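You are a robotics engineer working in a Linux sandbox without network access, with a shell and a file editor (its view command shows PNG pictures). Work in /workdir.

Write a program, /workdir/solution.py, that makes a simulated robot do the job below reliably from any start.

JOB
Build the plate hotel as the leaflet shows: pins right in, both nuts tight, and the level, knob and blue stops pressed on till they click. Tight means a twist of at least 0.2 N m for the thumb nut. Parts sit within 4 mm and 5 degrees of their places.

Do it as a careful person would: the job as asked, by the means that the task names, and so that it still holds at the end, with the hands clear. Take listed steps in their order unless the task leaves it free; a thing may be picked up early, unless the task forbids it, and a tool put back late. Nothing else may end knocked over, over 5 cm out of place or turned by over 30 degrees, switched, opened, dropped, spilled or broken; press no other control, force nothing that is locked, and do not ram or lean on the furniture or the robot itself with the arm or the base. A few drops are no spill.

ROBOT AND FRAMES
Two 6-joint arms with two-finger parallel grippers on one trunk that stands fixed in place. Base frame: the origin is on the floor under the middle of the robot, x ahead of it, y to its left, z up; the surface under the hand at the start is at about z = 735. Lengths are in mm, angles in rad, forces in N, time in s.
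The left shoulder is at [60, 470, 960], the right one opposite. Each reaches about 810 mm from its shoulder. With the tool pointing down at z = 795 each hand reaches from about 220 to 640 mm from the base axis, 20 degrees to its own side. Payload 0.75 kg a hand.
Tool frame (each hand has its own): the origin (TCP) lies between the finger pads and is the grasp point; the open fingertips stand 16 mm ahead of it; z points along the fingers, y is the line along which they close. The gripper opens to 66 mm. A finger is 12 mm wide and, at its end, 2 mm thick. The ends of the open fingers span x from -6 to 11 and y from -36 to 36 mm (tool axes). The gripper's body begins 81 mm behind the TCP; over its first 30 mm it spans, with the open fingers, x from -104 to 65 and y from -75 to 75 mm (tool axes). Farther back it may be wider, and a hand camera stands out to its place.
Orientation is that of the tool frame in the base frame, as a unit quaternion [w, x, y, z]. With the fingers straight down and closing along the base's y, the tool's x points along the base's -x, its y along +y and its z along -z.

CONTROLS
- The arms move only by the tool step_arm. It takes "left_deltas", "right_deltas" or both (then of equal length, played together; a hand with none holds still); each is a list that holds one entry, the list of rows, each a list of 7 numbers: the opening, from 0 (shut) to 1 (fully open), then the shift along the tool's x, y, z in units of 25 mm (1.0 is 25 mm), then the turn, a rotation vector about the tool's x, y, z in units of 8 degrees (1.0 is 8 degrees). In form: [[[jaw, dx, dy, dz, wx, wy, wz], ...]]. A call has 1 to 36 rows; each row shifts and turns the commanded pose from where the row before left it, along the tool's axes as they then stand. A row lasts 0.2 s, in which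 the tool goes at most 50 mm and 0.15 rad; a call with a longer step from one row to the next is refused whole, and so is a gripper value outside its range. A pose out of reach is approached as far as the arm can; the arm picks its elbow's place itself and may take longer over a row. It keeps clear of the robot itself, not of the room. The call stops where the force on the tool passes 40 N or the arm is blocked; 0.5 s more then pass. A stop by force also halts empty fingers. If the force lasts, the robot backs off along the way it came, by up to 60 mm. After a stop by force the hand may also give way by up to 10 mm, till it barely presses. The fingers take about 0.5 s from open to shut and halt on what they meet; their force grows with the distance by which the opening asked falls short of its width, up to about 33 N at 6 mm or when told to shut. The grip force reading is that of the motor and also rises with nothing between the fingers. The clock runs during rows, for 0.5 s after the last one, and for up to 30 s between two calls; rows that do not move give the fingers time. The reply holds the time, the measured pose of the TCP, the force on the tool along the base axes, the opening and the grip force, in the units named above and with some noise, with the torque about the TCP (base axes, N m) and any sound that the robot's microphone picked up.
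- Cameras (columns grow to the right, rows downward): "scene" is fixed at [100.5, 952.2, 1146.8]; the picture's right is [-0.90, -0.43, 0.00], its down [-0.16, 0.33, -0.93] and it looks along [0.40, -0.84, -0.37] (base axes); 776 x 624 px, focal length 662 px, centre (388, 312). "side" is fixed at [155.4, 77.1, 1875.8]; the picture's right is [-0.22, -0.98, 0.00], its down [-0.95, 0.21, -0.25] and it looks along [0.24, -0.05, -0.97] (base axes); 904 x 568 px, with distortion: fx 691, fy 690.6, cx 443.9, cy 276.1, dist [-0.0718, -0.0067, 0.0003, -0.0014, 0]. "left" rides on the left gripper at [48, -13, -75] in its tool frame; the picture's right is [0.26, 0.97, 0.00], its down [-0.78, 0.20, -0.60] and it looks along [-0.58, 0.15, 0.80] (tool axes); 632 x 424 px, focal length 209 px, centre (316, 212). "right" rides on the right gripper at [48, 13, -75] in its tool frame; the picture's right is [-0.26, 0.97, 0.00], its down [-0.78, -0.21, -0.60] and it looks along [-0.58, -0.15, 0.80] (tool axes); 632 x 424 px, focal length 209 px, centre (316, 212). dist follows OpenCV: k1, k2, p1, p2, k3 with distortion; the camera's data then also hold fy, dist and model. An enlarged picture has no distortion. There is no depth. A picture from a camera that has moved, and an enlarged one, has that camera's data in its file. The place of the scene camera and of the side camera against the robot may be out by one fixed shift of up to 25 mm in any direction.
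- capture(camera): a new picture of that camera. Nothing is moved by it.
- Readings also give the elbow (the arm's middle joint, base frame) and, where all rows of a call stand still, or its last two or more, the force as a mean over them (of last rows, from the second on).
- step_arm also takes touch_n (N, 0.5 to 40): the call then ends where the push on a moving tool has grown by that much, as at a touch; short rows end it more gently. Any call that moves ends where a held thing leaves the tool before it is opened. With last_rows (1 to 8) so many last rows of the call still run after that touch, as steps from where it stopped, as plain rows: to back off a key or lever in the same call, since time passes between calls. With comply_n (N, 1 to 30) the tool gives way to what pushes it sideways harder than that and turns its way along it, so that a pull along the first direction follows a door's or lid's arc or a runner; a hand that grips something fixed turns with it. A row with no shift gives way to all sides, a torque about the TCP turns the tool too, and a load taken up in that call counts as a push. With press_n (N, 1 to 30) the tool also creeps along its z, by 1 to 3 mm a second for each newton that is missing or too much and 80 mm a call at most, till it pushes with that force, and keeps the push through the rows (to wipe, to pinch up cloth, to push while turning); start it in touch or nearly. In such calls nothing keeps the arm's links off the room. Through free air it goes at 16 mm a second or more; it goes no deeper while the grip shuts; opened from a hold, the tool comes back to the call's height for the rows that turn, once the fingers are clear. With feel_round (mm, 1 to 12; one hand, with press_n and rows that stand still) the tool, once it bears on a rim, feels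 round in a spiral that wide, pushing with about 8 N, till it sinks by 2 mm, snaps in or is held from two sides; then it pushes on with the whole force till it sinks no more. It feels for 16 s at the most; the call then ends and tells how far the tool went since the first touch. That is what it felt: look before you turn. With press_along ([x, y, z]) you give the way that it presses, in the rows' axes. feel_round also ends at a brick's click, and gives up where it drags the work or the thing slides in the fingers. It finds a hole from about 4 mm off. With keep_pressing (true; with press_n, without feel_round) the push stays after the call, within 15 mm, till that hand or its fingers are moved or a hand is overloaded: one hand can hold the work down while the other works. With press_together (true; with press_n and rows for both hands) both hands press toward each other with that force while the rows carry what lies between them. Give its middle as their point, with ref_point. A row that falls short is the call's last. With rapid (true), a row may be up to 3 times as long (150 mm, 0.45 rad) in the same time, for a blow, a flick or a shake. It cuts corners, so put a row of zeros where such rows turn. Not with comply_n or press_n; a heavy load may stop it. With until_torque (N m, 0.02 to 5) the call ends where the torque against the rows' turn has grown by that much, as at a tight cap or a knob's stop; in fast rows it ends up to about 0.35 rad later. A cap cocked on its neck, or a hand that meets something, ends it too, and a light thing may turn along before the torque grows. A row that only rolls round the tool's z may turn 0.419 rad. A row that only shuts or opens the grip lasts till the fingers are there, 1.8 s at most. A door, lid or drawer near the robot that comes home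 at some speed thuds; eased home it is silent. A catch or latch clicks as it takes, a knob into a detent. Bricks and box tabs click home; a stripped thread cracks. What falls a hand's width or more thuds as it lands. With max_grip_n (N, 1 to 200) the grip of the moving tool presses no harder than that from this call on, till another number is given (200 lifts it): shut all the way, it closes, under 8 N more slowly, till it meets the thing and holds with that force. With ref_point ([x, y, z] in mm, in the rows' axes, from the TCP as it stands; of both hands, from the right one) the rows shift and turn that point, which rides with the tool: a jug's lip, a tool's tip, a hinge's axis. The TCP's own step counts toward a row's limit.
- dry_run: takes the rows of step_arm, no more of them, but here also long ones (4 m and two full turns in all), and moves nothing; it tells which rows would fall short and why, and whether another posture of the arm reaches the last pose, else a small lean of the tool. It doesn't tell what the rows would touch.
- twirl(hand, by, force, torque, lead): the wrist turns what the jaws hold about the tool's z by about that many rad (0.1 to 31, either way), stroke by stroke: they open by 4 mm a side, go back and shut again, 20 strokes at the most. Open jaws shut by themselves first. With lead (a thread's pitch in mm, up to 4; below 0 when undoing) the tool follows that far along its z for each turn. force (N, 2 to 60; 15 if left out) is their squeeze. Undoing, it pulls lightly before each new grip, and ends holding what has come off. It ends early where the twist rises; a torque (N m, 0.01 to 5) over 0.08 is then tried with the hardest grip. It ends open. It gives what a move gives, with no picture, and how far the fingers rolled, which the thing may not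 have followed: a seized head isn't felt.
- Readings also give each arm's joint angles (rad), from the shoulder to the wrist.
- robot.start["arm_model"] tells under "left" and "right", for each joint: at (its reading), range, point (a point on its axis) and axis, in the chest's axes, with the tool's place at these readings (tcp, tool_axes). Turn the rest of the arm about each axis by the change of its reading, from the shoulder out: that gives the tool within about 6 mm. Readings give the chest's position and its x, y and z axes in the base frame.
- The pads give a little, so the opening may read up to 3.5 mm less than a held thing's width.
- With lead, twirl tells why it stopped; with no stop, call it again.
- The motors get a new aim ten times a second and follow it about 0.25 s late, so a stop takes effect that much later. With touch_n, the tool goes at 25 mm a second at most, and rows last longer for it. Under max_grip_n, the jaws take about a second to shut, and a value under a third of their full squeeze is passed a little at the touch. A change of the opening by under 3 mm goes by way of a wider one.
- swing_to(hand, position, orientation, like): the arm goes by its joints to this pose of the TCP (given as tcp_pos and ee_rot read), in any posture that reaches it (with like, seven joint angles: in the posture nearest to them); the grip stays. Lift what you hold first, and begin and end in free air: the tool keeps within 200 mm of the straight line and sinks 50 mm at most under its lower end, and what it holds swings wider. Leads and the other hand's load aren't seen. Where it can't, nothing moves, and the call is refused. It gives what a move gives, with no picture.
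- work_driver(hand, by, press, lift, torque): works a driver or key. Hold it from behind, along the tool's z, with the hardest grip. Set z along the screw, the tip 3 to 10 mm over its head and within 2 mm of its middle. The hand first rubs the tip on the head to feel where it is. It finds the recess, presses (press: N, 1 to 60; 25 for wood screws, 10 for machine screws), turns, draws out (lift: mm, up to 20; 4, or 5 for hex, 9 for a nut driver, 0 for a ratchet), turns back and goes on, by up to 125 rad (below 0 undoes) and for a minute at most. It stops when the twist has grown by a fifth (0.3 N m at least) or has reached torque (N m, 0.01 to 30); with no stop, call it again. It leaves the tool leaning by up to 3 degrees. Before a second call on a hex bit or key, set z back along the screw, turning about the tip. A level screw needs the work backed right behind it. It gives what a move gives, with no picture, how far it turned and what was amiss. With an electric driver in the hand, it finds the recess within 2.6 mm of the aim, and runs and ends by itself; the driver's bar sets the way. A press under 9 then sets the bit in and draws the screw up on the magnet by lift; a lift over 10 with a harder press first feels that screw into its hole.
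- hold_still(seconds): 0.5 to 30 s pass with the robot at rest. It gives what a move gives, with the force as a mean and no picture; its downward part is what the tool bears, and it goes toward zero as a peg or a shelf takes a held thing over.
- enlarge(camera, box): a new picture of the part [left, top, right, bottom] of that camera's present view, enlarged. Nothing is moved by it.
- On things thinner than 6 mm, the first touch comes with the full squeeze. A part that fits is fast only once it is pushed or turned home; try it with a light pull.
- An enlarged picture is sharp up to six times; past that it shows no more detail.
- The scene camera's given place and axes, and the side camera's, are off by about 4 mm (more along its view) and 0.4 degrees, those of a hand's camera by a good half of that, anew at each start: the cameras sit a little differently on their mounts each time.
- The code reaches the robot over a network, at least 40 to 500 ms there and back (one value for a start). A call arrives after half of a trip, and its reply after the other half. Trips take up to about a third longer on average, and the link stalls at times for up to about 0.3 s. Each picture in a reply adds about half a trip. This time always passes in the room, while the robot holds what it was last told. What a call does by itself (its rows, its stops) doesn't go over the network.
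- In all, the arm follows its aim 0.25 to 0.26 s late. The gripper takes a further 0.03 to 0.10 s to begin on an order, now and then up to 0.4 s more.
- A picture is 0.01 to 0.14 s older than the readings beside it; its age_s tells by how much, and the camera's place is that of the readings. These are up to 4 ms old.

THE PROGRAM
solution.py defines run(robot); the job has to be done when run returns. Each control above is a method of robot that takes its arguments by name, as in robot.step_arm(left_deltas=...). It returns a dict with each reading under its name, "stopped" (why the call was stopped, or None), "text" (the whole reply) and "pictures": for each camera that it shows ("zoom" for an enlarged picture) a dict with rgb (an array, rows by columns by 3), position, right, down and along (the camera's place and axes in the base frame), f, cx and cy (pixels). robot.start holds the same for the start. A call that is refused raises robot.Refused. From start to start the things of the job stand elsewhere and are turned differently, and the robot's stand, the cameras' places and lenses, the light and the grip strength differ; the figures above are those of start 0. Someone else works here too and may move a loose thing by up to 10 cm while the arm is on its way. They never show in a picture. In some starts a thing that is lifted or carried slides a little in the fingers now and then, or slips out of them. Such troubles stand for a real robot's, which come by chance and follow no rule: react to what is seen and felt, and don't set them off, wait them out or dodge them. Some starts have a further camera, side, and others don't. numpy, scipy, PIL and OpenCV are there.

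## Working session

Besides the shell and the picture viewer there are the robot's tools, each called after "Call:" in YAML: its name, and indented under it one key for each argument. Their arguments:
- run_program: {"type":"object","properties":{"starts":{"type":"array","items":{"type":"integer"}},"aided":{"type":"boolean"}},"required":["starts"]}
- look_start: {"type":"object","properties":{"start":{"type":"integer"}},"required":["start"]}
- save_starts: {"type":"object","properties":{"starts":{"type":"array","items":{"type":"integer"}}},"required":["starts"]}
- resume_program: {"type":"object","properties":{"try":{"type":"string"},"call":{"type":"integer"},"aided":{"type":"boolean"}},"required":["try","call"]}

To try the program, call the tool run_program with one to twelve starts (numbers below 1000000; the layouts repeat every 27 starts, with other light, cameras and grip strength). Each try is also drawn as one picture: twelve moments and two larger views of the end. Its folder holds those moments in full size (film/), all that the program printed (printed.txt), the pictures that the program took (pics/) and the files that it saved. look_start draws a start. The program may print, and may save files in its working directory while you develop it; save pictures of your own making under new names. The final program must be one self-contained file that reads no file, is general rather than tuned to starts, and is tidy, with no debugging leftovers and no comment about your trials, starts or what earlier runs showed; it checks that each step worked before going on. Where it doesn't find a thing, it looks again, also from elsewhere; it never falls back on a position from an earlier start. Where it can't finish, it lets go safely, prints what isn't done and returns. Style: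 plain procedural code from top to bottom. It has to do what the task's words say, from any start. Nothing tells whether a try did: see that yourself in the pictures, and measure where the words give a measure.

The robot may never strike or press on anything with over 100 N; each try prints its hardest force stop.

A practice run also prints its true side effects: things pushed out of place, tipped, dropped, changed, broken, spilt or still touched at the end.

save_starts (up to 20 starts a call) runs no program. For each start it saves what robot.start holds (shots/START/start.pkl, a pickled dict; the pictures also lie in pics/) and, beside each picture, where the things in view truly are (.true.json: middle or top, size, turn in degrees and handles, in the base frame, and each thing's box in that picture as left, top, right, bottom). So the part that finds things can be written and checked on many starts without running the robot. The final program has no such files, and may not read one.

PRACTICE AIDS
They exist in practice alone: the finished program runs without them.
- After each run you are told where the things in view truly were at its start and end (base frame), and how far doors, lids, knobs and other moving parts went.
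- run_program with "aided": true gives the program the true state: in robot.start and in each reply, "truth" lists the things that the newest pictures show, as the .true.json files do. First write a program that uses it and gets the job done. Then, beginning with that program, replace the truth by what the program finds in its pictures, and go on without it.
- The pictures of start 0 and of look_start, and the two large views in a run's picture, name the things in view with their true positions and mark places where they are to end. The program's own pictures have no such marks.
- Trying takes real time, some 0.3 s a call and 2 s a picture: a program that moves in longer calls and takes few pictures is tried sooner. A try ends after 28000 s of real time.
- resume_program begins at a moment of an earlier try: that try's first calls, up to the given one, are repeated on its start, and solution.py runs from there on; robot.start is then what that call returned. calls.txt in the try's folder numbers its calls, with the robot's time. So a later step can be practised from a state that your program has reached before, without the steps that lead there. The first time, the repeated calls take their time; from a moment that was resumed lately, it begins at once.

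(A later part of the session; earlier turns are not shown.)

View /workdir/v/a.png

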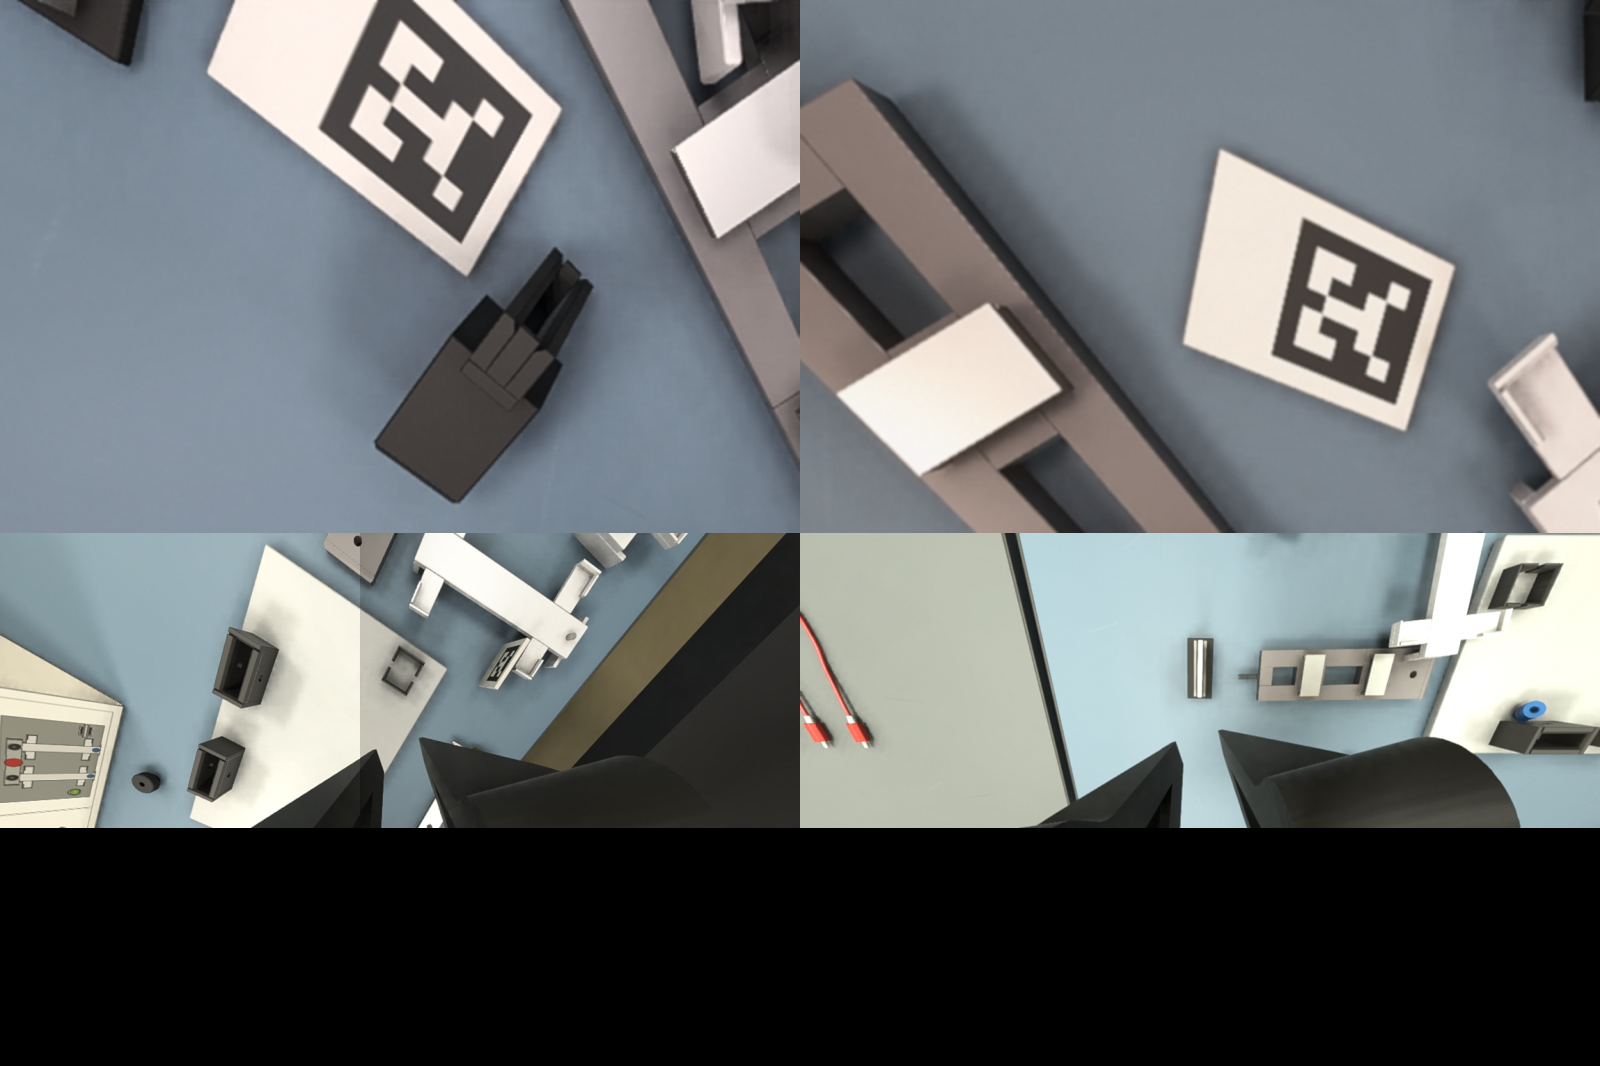

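```bash
cd /workdir && wc -l src/* && cat src/a_base.py src/b_shape.py src/c_parts.py
```

```text
   88 src/a_base.py
  142 src/b_shape.py
  131 src/c_parts.py
  157 src/d_fit.py
  110 src/e_track.py
  186 src/f_arm.py
  152 src/g_plan.py
  125 src/h_look.py
  211 src/i_find.py
  214 src/j_grip.py
  371 src/k_work.py
   76 src/l_nut.py
  139 src/m_site.py
   84 src/z_run.py
 2186 total
"""Builds the plate hotel.

The hand cameras fit edge models of the parts to their pictures. Every grip and
every fit is planned against a model of the room, steered by those pictures and
checked before the next one begins. Lengths are in mm, angles in rad.
"""
import functools
import itertools
from types import SimpleNamespace as Record

import cv2
import numpy as np
from numpy import cos, pi, radians, sin
from numpy.linalg import inv, norm
from scipy.spatial import ConvexHull
from scipy.spatial.transform import Rotation

cv2.setNumThreads(1)
EX, EY, EZ = np.eye(3)


# ---------------------------------------------------------------- poses

def rot_x(a):
    return np.array([[1, 0, 0], [0, cos(a), -sin(a)], [0, sin(a), cos(a)]])


def rot_y(a):
    return np.array([[cos(a), 0, sin(a)], [0, 1, 0], [-sin(a), 0, cos(a)]])


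def rot_z(a):
    return np.array([[cos(a), -sin(a), 0], [sin(a), cos(a), 0], [0, 0, 1]])


def turn(vector):
    return cv2.Rodrigues(np.array(vector, float))[0]


def turn_vector(R):
    return Rotation.from_matrix(R[:3, :3]).as_rotvec()


def pose(R=np.eye(3), p=(0, 0, 0)):
    T = np.eye(4)
    T[:3, :3] = R
    T[:3, 3] = p
    return T


def shift(x, y=None, z=None):
    return pose(p=x if y is None else (x, y, z))


def twist_pose(d):
    return pose(turn(d[3:]), d[:3])


def screw_pose(d):
    """The pose that a steady motion by the twist d ends in."""
    return np.linalg.matrix_power(twist_pose(d / 64), 64)


def twist_of(T):
    return np.r_[T[:3, 3], turn_vector(T)]


def apply(T, points):
    return np.asarray(points, float) @ T[:3, :3].T + T[:3, 3]


def blend(A, B, t):
    return pose(A[:3, :3] @ turn(t * turn_vector(A[:3, :3].T @ B[:3, :3])),
                A[:3, 3] + t * (B[:3, 3] - A[:3, 3]))


def unit(v):
    return v / np.maximum(norm(v, axis=-1, keepdims=True), 1e-12)


def wrap(a):
    return (a + pi) % (2 * pi) - pi


def yaw_of(T):
    return np.arctan2(T[1, 0], T[0, 0])


# ---------------------------------------------------------------- shapes
# A shape is a set of convex solids. Its edge samples are rows of
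# [point, tangent, normal of one face, normal of the other, solid, smooth].

def axis_frame(axis):
    """Maps (u, v, along) to x, y, z for a solid drawn out along x, y or z."""
    return {"x": np.array([EY, EZ, EX]), "y": np.array([EX, EZ, EY]), "z": np.eye(3)}[axis]


def hull(corners, step=2.5):
    """The convex solid with these corners."""
    corners = np.array(corners, float)
    skin = ConvexHull(corners)
    planes, rows = skin.equations * [1, 1, 1, -1], []
    for i, k in itertools.product(range(len(planes)), range(3)):
        j = skin.neighbors[i, k]
        n1, n2 = planes[i, :3], planes[j, :3]
        if i < j and n1 @ n2 < 0.9999:
            a, b = corners[np.delete(skin.simplices[i], k)]
            count = int(round(norm(b - a) / step - 0.3))
            rows += [np.r_[a + (b - a) * (m + 0.5) / count, unit(b - a), n1, n2, 0, n1 @ n2 > 0.9]
                     for m in range(count)]
    return Record(planes=np.unique(planes.round(5), axis=0), samples=np.array(rows).reshape(-1, 14),
                  cones=[], corners=corners)


def prism(axis, outline, lo, hi, step=2.5):
    """A convex outline drawn out from lo to hi along the axis."""
    return hull(np.array([(*p, h) for p in outline for h in (lo, hi)]) @ axis_frame(axis), step)


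def box(x0, x1, y0, y1, z0, z1, step=2.5):
    x0, x1, y0, y1 = min(x0, x1), max(x0, x1), min(y0, y1), max(y0, y1)
    return prism("z", [(x0, y0), (x1, y0), (x1, y1), (x0, y1)], z0, z1, step)


def circle_samples(F, centre, r, h, n1, n2, smooth, step=1.5):
    a = np.linspace(0, 2 * pi, max(12, int(2 * pi * r / step)), endpoint=False)
    out = np.c_[cos(a), sin(a), 0 * a]
    return np.c_[(out * r + [*centre, h]) @ F, np.c_[-sin(a), cos(a), 0 * a] @ F,
                 (out * n1[0] + EZ * n1[1]) @ F, (out * n2[0] + EZ * n2[1]) @ F,
                 0 * a, smooth + 0 * a]


def lathe(axis, centre, profile):
    """A convex round solid; the profile lists (radius, height) from bottom to top."""
    F, P = axis_frame(axis), np.array(profile, float)
    side = np.diff(P, axis=0)
    normals = np.vstack([[0, -1], unit(np.c_[side[:, 1], -side[:, 0]]), [0, 1]])
    samples = [circle_samples(F, centre, *P[i], normals[i], normals[i + 1],
                              normals[i] @ normals[i + 1] > 0.6) for i in range(len(P))]
    a = np.arange(8) * pi / 4
    ring = np.c_[cos(a), sin(a)] * P[:, 0].max() + centre
    solid = prism(axis, ring, P[0, 1], P[-1, 1], step=1e3)
    solid.samples = np.vstack(samples)
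    solid.cones = [(F, np.array([*centre, 0.0]), P[i], P[i + 1], normals[i + 1])
                   for i in range(len(side)) if norm(side[i]) > 2]
    return solid


def rounded(r, lo, hi, below, above):
    """The profile of a cylinder whose rims are rounded by these radii."""
    arc = radians([15, 45, 75])
    bottom = [(r - below * (1 - sin(a)), lo + below * (1 - cos(a))) for a in [0, *arc[1:2], pi / 2]]
    top = [(r - above * (1 - cos(a)), hi - above * (1 - sin(a))) for a in [0, *arc[1:2], pi / 2]]
    return (bottom if below else [(r, lo)]) + (top if above else [(r, hi)])


def hole(axis, centre, r, h, facing):
    """The rim of a hole in a face that looks along (+1) or against (-1) the axis."""
    samples = circle_samples(axis_frame(axis), centre, r, h, (0, facing), (0, facing), 0)
    return Record(planes=None, samples=samples, cones=[])


def print_on(solid):
    """The solid's edges as mere lines on the face of another."""
    return Record(planes=None, samples=solid.samples, cones=[])


def make_shape(items):
    solids = [s for s in items if s.planes is not None]
    samples, cones = [], []
    for i, item in enumerate(solids + [s for s in items if s.planes is None]):
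        samples.append(item.samples + np.eye(14)[12] * i)
        cones += [(i, *c) for c in item.cones]
    shape = Record(planes=np.vstack([s.planes for s in solids]), cones=cones,
                   first=np.cumsum([0] + [len(s.planes) for s in solids[:-1]]),
                   corners=[s.corners for s in solids])
    shape.lo, shape.hi = np.vstack(shape.corners).min(0), np.vstack(shape.corners).max(0)
    S = np.vstack(samples)
    point, n1, n2 = S[:, :3], S[:, 6:9], S[:, 9:12]
    past1, past2 = [depth_outside(shape, point + 0.4 * (a - b)) < 0 for a, b in ((n1, n2), (n2, n1))]
    outside = depth_outside(shape, point + 0.4 * (n1 + n2)) > 0
    seam = ((n1 * n2).sum(1) < 0.6) & outside & (past1 != past2)
    shape.all_samples = S
    shape.kept = (outside | (past1 != past2)) & ~seam
    shape.samples = S[shape.kept]
    return shape


def middle_of(shape):
    return (shape.lo + shape.hi) / 2


def depth_outside(shape, points):
    """About how far the points lie outside the shape (negative inside)."""
    height = points @ shape.planes[:, :3].T - shape.planes[:, 3]
    return np.maximum.reduceat(height, shape.first, axis=1).min(1)


def sight_blocked(shape, eye, points, grow=-0.2):
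    """For each point and solid, whether the solid stands between the eye and the point."""
    N = shape.planes[:, :3].astype(np.float32)
    room = (shape.planes[:, 3] + grow - N @ eye).astype(np.float32)
    rate = (points - eye).astype(np.float32) @ N.T
    t = room / np.where(np.abs(rate) < 1e-6, 1e-6, rate)
    enter = np.maximum.reduceat(np.where(rate <= -1e-6, t, 0), shape.first, axis=1)
    leave = np.minimum.reduceat(np.where(rate > -1e-6, t, 1), shape.first, axis=1)
    return enter < np.minimum(leave, 1)


def facing_edges(shape, eye):
    """The edge samples that face the eye (shape frame); the last column marks outlines."""
    S = shape.samples
    view = unit(eye - S[:, :3])
    f1, f2 = (S[:, 6:9] * view).sum(1), (S[:, 9:12] * view).sum(1)
    outline = np.minimum(f1, f2) < 0
    keep = (np.maximum(f1, f2) > 0.02) & (outline | (S[:, 13] == 0))
    rows = [np.c_[S[:, :13], outline][keep]]
    for i, F, centre, a, b, n in shape.cones:
        e = F @ eye - centre
        c = (n @ a - n[1] * e[2]) / max(n[0] * np.hypot(e[0], e[1]), 1e-9)
        if abs(c) < 1:
            count = int(norm(b - a) / 1.5)
            along = a + (b - a) * (np.arange(count)[:, None] + 0.5) / count
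            for angle in np.arctan2(e[1], e[0]) + np.arccos(c) * np.array([1, -1]):
                B = np.array([[cos(angle), sin(angle), 0], EZ])
                rest = np.r_[unit(b - a) @ B @ F, n @ B @ F, n @ B @ F, i, 1]
                rows.append(np.c_[(along @ B + centre) @ F, np.tile(rest, (count, 1))])
    return np.vstack(rows)


# ---------------------------------------------------------------- the kit and the robot's body

TABLE = 735.0
BOTH = (-1, 1)
PAD = np.array([2.8, 0, 11.0])


def peg(centre, r, lo, hi, axis="z"):
    return lathe(axis, centre, [(r, lo), (r, hi - 1.8), (r - 1, hi)])


def foot_solids():
    solids = [box(-165, 165, -100, 100, 0, 14, 4), lathe("z", (-135.3, -59.8), [(16.7, 14), (16.7, 20)]),
              hole("z", (-135.3, -59.8), 13.4, 20, 1)]
    end_wall = (31.3, 14), (31.3, 54), (27.2, 54), (25.5, 51), (25.5, 14)
    long_wall = (14, 14), (14, 54), (9.3, 54), (7.6, 51), (7.6, 14)
    for x, s in itertools.product((-60, 60), BOTH):
        solids += [prism("y", [(x + s * a, z) for a, z in end_wall], 61.8, 89.8),
                   prism("x", [(75.8 + s * a, z) for a, z in long_wall], x - 25.5, x + 25.5),
                   hole("y", (x, 34), 3.5, 75.8 + s * 14, s)]
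    for s in BOTH:
        solids.append(box(138 + s * 18, 138 + s * 15.4, -74.8, -44.8, 14, 30))
        solids += [box(138 + s * 15.4, 138 + s * 2.9, -59.8 + t * 15, -59.8 + t * 12.4, 14, 30) for t in BOTH]
    return solids


def upright_solids():
    solids = [box(-25, 25, -6.9, 6.9, 0, 75.7), box(-9, 9, -6.9, 6.9, 115.8, 146.2),
              box(-9, 9, -6.9, 6.9, 172.3, 185.2), peg((0, 0), 2.9, 185.2, 208)]
    for s in BOTH:
        solids += [box(s * 9, s * 25, -6.9, 6.9, 75.7, 185.2), hole("y", (0, 20), 3.4, s * 6.9, s)]
    for top in (71.7, 142):
        solids.append(box(-19.7, 19.7, -16.4, -13.6, top - 20.3, top))
        solids += [box(s * 16.7, s * 19.7, -13.6, -6.9, top - 20.3, top) for s in BOTH]
    return solids


def nest_solids():
    solids = [box(-15, 15, -85.5, 85.5, 21.8, 29.8), box(-24, 24, -85.5, -81.7, 0, 21.8),
              box(-15, 15, 80.3, 85.5, 0, 21.8), peg((0, -74.6), 2.9, 29.8, 40)]
    for s, (outer, inner) in itertools.product(BOTH, ((-63.2, -44), (73.6, 54.4))):
        solids += [box(s * 15, s * 47, outer, inner, 24.7, 29.4), box(s * 44.6, s * 47, outer, inner, 29.4, 37.1),
                   box(s * 28, s * 44.6, outer, outer - 2.4 * np.sign(outer), 29.4, 37.1)]
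    return solids


def bar_solids():
    return [box(-85, 85, -13, 13, 0, 10), peg((0, 0), 4, 10, 22)] + [hole("z", (x, 0), 4, 10, 1) for x in (-60, 60)]


def pin_solids():
    a = np.arange(6) * pi / 3
    return [prism("y", np.c_[cos(a), sin(a)] * 9.2, -30, 0, 1.5), peg((0, 0), 2.9, 0, 29, "y")]


def post_solids():
    wall = (6.4, 43.7), (6.4, 58), (4.1, 58), (2.5, 56.4), (2.5, 43.7)
    return ([box(-15, 15, -12, 12, 0, 40, 1.5), box(-26.6, 26.6, -6.4, 6.4, 40, 43.7, 1.5)]
            + [prism("x", [(s * a, z) for a, z in wall], -26.6, 26.6, 1.5) for s in BOTH]
            + [box(s * 25.2, s * 26.6, -2.5, 2.5, 43.7, 58, 1.5) for s in BOTH])


def finger_solids(s):
    """One finger, in the tool frame, with the gripper shut."""
    def section(z, back, front, outer):
        return [(x, s * y, z) for x in (back, front) for y in (0.095 * (16 - z), outer)]
    knee = section(-39.5, -21.2, 19.2, 25.5)
    return [hull(section(15.7, -1.7, 7.8, 2.0) + knee, 1.0),
            hull(knee + section(-47, -25, 26.5, 27) + section(-53, -26, 26, 27) + section(-59, -21.5, 21.4, 27), 3.0),
            box(-18.9, 18.9, s * 7.7, s * 26.1, -78, -59, 1.0)]


def hand_solids():
    bracket = (-116, -106), (-104, -84), (-60, -100), (-36, -108), (-36, -130), (-72, -132)
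    return [box(-31, 31, -76, 76, -95, -74), box(-36, 25, -25, 25, -135, -95), box(30, 68, -27, 27, -90, -64),
            prism("y", bracket, -26, 26), lathe("z", (0, 0), [(40, -235), (40, -130)])]


def make_kind(solids, rest=np.eye(4), symmetry=1, axis=EZ, grips=(), rough_grips=(), tilts=(-60, 60), falls=()):
    """rest is the pose on the table, and falls are the turns by which the part may lie otherwise.

    A grip is (point, closing line, width); rough ones only serve to move the part on the table.
    tilts bound the tool's lean at the seat, positive with the camera on top.
    """
    shape = make_shape(solids)
    rests = [rest] + [pose(R, -np.r_[R[:2] @ middle_of(shape), (shape.samples[:, :3] @ R[2]).min()]) for R in falls]
    return Record(shape=shape, rest=rest, rests=rests, grips=grips, rough_grips=rough_grips, tilts=radians(tilts),
                  turns=[pose(turn(axis * 2 * pi * k / symmetry)) for k in range(symmetry)])


def round_kind(solids, height, width, tilts=(-55, 55), side=90):
    return make_kind(solids, symmetry=24, grips=[((0, 0, height), EY, width)], tilts=tilts,
                     falls=[rot_y(-radians(side)), rot_y(pi)])


HOLDER = [box(-30, 30, -14.2, 14.2, -6, -0.6, 1.5), box(-26.8, 26.8, -6.3, 6.3, -0.6, 11.5, 1.5)]
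TARGET_IN_HOLDER = make_shape(HOLDER + [box(-23, 23, -2, 2, 11.5, 60, 1.5)])
FINGERS = {s: make_shape(finger_solids(s)) for s in BOTH}
HAND = make_shape(hand_solids())
LIMB = make_shape([lathe("z", (0, 0), [(44, -30), (44, 310)])])
KINDS = {
    "foot": make_kind(foot_solids(), grips=[((x, 75.8, 42), EY, 28) for x in (-60, 60)]
                      + [((138, -59.8, 23), EY, 30), ((138, -59.8, 23), EX, 36)]
                      + [((-135.3, -59.8, 20.5), rot_z(k * pi / 4) @ EX, 33.4) for k in range(4)]),
    "upright": make_kind(upright_solids(), pose(rot_x(-pi / 2), (0, -92.6, 6.9)),
                         grips=[((0, -2, 100), EX, 50)], tilts=(45, 100)),
    "pin": make_kind(pin_solids(), shift(0, 15, 8), 6, EY, [((0, -18, 1), EX, 18.4)], tilts=(0, 50)),
    "bar": make_kind(bar_solids(), symmetry=2,
                     grips=[((x, 0, 8), EY, 26) for x in (-22, 22)], rough_grips=[((0, 0, 17.5), EX, 8)]),
    "nut": round_kind([lathe("z", (0, 0), [(7.8, 0), (7.8, 6.8)]), lathe("z", (0, 0), [(13, 6.8), (13, 17), (12, 18)]),
                       hole("z", (0, 0), 3.1, 18, 1), hole("z", (0, 0), 3.1, 0, -1)], 13, 26, (-48, 0)),
    "knob": round_kind([lathe("z", (0, 0), [(10.9, 0), (10.9, 12.8)]), hole("z", (0, 0), 4.2, 0, -1),
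                        lathe("z", (0, 0), [(10.9, 12.8)] + rounded(16, 17.1, 29, 0, 3.5))], 22, 32, (-55, 0), 82),
    "nest": make_kind(nest_solids(), grips=[((0, y, 26), EX, 30) for y in (30, 10)], tilts=(19, 42),
                      rough_grips=[((s * 33, y, 27), EY, 19.2) for s in BOTH for y in (-53.6, 64)]),
    "stop": round_kind([lathe("z", (0, 0), rounded(9, 0, 18, 1, 1.7)), hole("z", (0, 0), 3.3, 0, -1)], 11.5, 18),
    "post": make_kind(post_solids(), symmetry=2,
                      grips=[((0, 0, 34), EY, 24), ((0, 0, 49), EY, 12.8)],
                      rough_grips=[((0, 0, 50), EX, 53.2), ((0, 0, 22), EX, 30)],
                      falls=[rot_y(radians(-73)), rot_x(pi / 2), rot_y(pi)]),
    "level": round_kind([lathe("z", (0, 0), rounded(13, 0, 18, 1.8, 1))]
                        + [hole("z", (0, 0), r, 18, 1) for r in (2.7, 11.1)], 16, 26),
    "holder": make_kind(HOLDER),
    "target": make_kind([box(-23, 23, -2, 2, 0, 60, 1.5), print_on(box(-16, 16, -2, 2, 22, 54, 1.5))], shift(0, 0, 6), 2,
                        grips=[((0, 0, 46), EY, 4)], falls=[rot_x(pi / 2)]),
    "leaflet": make_kind([box(-209, 209, 0, 3, 0, 304, 5)], pose(rot_x(radians(-29.5)), (0, 0, 2))),
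    "unseen": make_kind([box(170, 900, -800, 800, TABLE, TABLE + 90, 1e3),
                         prism("y", [(620, TABLE), (750, TABLE + 320), (950, TABLE + 320), (950, TABLE)], -800, 800, 1e3)]),
    "stand": make_kind([box(-300, 170, -690, 690, TABLE - 60, TABLE + 100, 1e3)]
                       + [lathe("z", (60, s * 470), [(95, TABLE + 100), (95, TABLE + 260)]) for s in BOTH]),
}
```

```bash
cd /workdir && cat src/d_fit.py src/e_track.py
```

```text
# ---------------------------------------------------------------- fitting shapes to pictures
# Poses here are in the camera's frame: x right, y down, z along the view.

def make_picture(raw):
    rgb = np.asarray(raw["rgb"])[..., :3]
    tone = np.log(cv2.GaussianBlur(rgb.astype(np.float32), (0, 0), 0.7) + 25)
    return Record(rgb=rgb, tone=tone, f=float(raw["f"]), size=np.array(rgb.shape[1::-1]),
                  centre=np.array([raw["cx"], raw["cy"]]) - 0.5,
                  pose=pose(Rotation.from_matrix(np.array([raw["right"], raw["down"], raw["along"]]).T)
                            .as_matrix(), raw["position"]))


def project(picture, points):
    return points[..., :2] / np.maximum(points[..., 2:], 1e-3) * picture.f + picture.centre


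def in_picture(picture, points, margin=4):
    uv = project(picture, points)
    return (points[..., 2] > 20) & (uv > margin).all(-1) & (uv < picture.size - 1 - margin).all(-1)


def read_pixels(image, uv):
    flat = uv.reshape(len(uv), -1, 2).astype(np.float32)
    found = cv2.remap(image, flat, None, cv2.INTER_LINEAR, borderMode=cv2.BORDER_REPLICATE)
    return found.reshape(uv.shape[:-1] + image.shape[2:])


def unhidden(points, blockers):
    """Which camera-frame points no blocker (shape, pose, margin) hides."""
    free = np.ones(len(points), bool)
    for shape, T, margin in blockers:
        back = inv(T)
        eye, local = back[:3, 3], apply(back, points)
        rate = np.where(np.abs(local - eye) < 1e-6, 1e-6, local - eye)
        t = np.sort([(shape.lo - 2 * margin - eye) / rate, (shape.hi + 2 * margin - eye) / rate], axis=0)
        near = free & (np.maximum(t[0].max(1), 0) < np.minimum(t[1].min(1), 1))
        if near.any():
            free[near] = ~sight_blocked(shape, eye, local[near], margin).any(1)
    return free


def edges_in_view(pictures, bodies, T, blockers, spacing=3.5):
    """The visible edge samples of bodies [(shape, pose in T's frame)].

    Rows of [point, tangent, outline, index of the sharpest picture of it, index of the body].
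    """
    rows = []
    for i, (shape, B) in enumerate(bodies):
        eye = inv(T @ B)[:3, 3]
        S = facing_edges(shape, eye)
        X = apply(T @ B, S[:, :3])
        which, scale = np.full(len(S), -1), np.zeros(len(S))
        for k in np.argsort([p.f for p in pictures]):
            seen = in_picture(pictures[k], X)
            which[seen], scale[seen] = k, pictures[k].f / X[seen, 2]
        keep = np.arange(len(S)) * 0.618034 % 1 < 2 * scale / spacing
        if keep.any():
            S, X, which = S[keep], X[keep], which[keep]
            own = sight_blocked(shape, eye, S[:, :3])
            keep = ~(own & (S[:, 12:13] != np.arange(own.shape[1]))).any(1)
            others = [(s, T @ C, -0.2) for j, (s, C) in enumerate(bodies) if j != i]
            keep[keep] = unhidden(X[keep], list(blockers) + others)
            rows.append(np.c_[apply(B, S[:, :3]), S[:, 3:6] @ B[:3, :3].T, S[:, 13], which,
                              np.full(len(S), i)][keep])
    return np.vstack(rows + [np.zeros((0, 9))])


def edge_geometry(picture, S, T):
    """Pixel, normal and the normal's rate of change with a twist of T, for each sample."""
    X, D = apply(T, S[:, :3]), S[:, 3:6] @ T[:3, :3].T
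    tangent = D[:, :2] - X[:, :2] * D[:, 2:] / X[:, 2:]
    usable = norm(tangent, axis=1) > 0.25
    normal = unit(tangent) @ [[0, 1], [-1, 0]]
    slope = np.c_[normal, -(normal * X[:, :2]).sum(1) / X[:, 2]] * picture.f / X[:, 2:] @ T[:3, :3]
    return project(picture, X), normal, np.c_[slope, np.cross(S[:, :3], slope)], usable


def edge_peaks(picture, uv, normal, reach):
    """Where along each normal the picture has an edge, and how distinct it is (0 to 1)."""
    across = np.arange(-reach - 2, reach + 3.0)
    tangent = normal @ [[0, 1], [-1, 0]]
    grid = (uv[:, None, None] + across[None, :, None, None] * normal[:, None, None]
            + np.array([-1.5, 0, 1.5])[None, None, :, None] * tangent[:, None, None])
    tone = read_pixels(picture.tone, grid)
    mean = tone.mean(2)
    step = norm(mean[:, 2:] - mean[:, :-2], axis=2) / 2
    skew = norm(tone[:, 1:-1, 2] - tone[:, 1:-1, 0], axis=2) / 3
    left, mid, right = step[:, :-2], step[:, 1:-1], step[:, 2:]
    peak = (mid >= left) & (mid > right) & (skew[:, 1:-1] < 0.5 * mid + 0.004)
    offset = across[2:-2] + 0.5 * (left - right) / np.minimum(left - 2 * mid + right, -1e-6) * peak
    strength = np.maximum(mid - 0.015, 0)
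    return offset, peak * strength / (strength + 0.06)


def edge_equations(pictures, S, T, width):
    """Soft matches of the samples to picture edges about width pixels off."""
    J, miss, weight = np.zeros((len(S), 6)), np.zeros(len(S)), np.zeros(len(S))
    usable = np.zeros(len(S), bool)
    for k, picture in enumerate(pictures):
        mine = S[:, 7] == k
        if mine.any():
            uv, normal, J[mine], usable[mine] = edge_geometry(picture, S[mine], T)
            offset, strength = edge_peaks(picture, uv, normal, int(2.5 * width + 1))
            belief = strength * np.exp(-0.5 * (offset / width) ** 2)
            total = belief.sum(1)
            miss[mine] = (belief * offset).sum(1) / (total + 1e-9)
            weight[mine] = total / (total + 0.25) * usable[mine]
    return J, miss, weight, usable


def slide_to_fit(picture, shape, T, blockers, spread):
    """T slid to where most of the shape's edges meet the picture's.

    It slides along its own axes, and along the twist by which the covariance spread moves it most.
    """
    S = edges_in_view([picture], [(shape, np.eye(4))], T, blockers, 2.5)
    S = S[::len(S) // 150 + 1]
    if len(S) < 8:
        return T
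    J = edge_geometry(picture, S, T)[2]
    rates, twists = np.linalg.eig(spread @ J.T @ J / len(S))
    loosest = twists[:, rates.real.argmax()].real
    loosest = loosest / np.percentile(np.abs(J @ loosest), 80)
    moves = [shift(axis * d) for axis in np.eye(3) for d in np.arange(-12, 12, 0.6)]
    moves += [screw_pose(loosest * d) for d in np.arange(-45, 45, 1.2)]
    rows = np.vstack([np.c_[apply(M, S[:, :3]), S[:, 3:6] @ M[:3, :3].T, S[:, 6:]] for M in moves])
    return T @ moves[edge_equations([picture], rows, T, 1)[2].reshape(len(moves), -1).sum(1).argmax()]


def fit_pose(pictures, bodies, T, spread, blockers=(), widths=(6, 4, 3, 2, 1.4, 1), prior=None):
    """Moves T so that the bodies' edges meet those in the pictures.

    spread gives the prior's deviations for a twist of T (or its covariance). Returns the
    pose, its covariance, the share of the outline that was matched and the sample count.
    """
    prior = T if prior is None else prior
    spread = np.asarray(spread, float)
    belief = inv(spread if spread.ndim == 2 else np.diag(spread ** 2))
    result = Record(pose=T, cov=inv(belief), match=0.0, count=0, score=0.0)
    for stage, width in enumerate(widths):
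        if stage % 2 == 0:
            S = edges_in_view(pictures, bodies, T, blockers)
            if len(S) < 8:
                return result
        for _ in range(3):
            J, miss, weight, usable = edge_equations(pictures, S, T, width)
            w = weight / (1.5 * max(width, 1)) ** 2
            info = (J.T * w) @ J + belief
            step = np.linalg.solve(info, J.T @ (w * miss) - belief @ twist_of(inv(prior) @ T))
            T = T @ twist_pose(step)
            if np.abs(J @ step).mean() < 0.05 * width:
                break
    outline = usable & (S[:, 6] > 0)
    return Record(pose=T, cov=inv(info), count=int(outline.sum()), score=float(weight.sum()),
                  match=float((weight[outline] > 0.4).mean()) if outline.any() else 0.0)


# ---------------------------------------------------------------- where everything is
# Arms, cameras and things are nodes of a tree; each has a pose in its parent. One Kalman
# filter holds the errors of all these poses, six for a node. An arm's are its joint offsets.

room = Record()


def adjoint(T):
    A = np.kron(np.eye(2), T[:3, :3])
    A[:3, 3:] = np.cross(T[:3, 3], T[:3, :3].T).T
    return A


def spread_at(frame, spread):
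    """The covariance of a twist whose deviations are given in another frame of the same body."""
    A = adjoint(frame) * spread
    return A @ A.T


def add_node(parent, local, spread, **more):
    count = len(room.cov)
    node = Record(slot=slice(count, count + 6), parent=parent, local=local, basis=np.eye(6), offsets=None)
    vars(node).update(more)
    room.cov = np.pad(room.cov, (0, 6))
    room.cov[node.slot, node.slot] = np.diag(np.square(spread))
    room.nodes.append(node)
    return node


def place(node):
    return node.local if node.parent is None else place(node.parent) @ node.local


def rates(node):
    """How the node's twist, in its own frame, depends on the filter's errors."""
    if node is None:
        return np.zeros((6, len(room.cov)))
    J = adjoint(inv(node.local)) @ rates(node.parent)
    J[:, node.slot] += node.basis
    return J


def relative(node, base):
    """The node's pose as seen from base, and the rates of that pose."""
    Z = place(node) if base is None else inv(place(base)) @ place(node)
    return Z, rates(node) - adjoint(inv(Z)) @ rates(base)


def correct(H, S, change, cov):
    """Takes in that the quantity with rates H and covariance S changed and now has this covariance."""
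    gain = room.cov @ H.T @ inv(S)
    errors = gain @ change
    room.cov = room.cov - gain @ (S - cov) @ gain.T
    room.cov = (room.cov + room.cov.T) / 2
    for node in room.nodes:
        if node.offsets is None:
            node.local = node.local @ twist_pose(errors[node.slot])
        else:
            node.offsets = node.offsets + errors[node.slot]
            node.local = tool_pose(node, node.q + node.offsets)


def measure(node, base, Z, noise):
    """Takes in that the node stands at Z in base, give or take the covariance noise."""
    believed, H = relative(node, base)
    S = H @ room.cov @ H.T + noise
    correct(H, S, twist_of(inv(believed) @ Z), np.zeros((6, 6)))


def loosen(node, noise, kept=1.0):
    """Lets the node's own pose stray by the covariance noise; kept is the share that it remembers."""
    room.cov[node.slot] *= kept
    room.cov[:, node.slot] *= kept
    room.cov[node.slot, node.slot] += noise


def hand_over(node, parent):
    """From now on the node rides with this parent."""
    local, H = relative(node, parent)
    A = np.eye(len(room.cov))
    A[node.slot] = H
    room.cov = A @ room.cov @ A.T
    node.parent, node.local = parent, local


def add_thing(kind, parent, local, spread=(0,) * 6):
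    thing = add_node(parent, local, spread, kind=kind, shape=KINDS[kind].shape, built=False, fast=False, home=None)
    room.things.append(thing)
    return thing


def body_of(thing):
    return thing.shape, place(thing)


def centre_of(thing):
    return apply(place(thing), middle_of(thing.shape))


def upright_frame(thing):
    """The frame at the thing's middle that has the room's axes, in the thing's own frame."""
    return pose(place(thing)[:3, :3].T, middle_of(thing.shape))


def things_of(kind, built=False):
    return [t for t in room.things if t.kind == kind and t.built == built]


def rides_on(thing, node):
    return thing is not None and (thing is node or rides_on(thing.parent, node))
```

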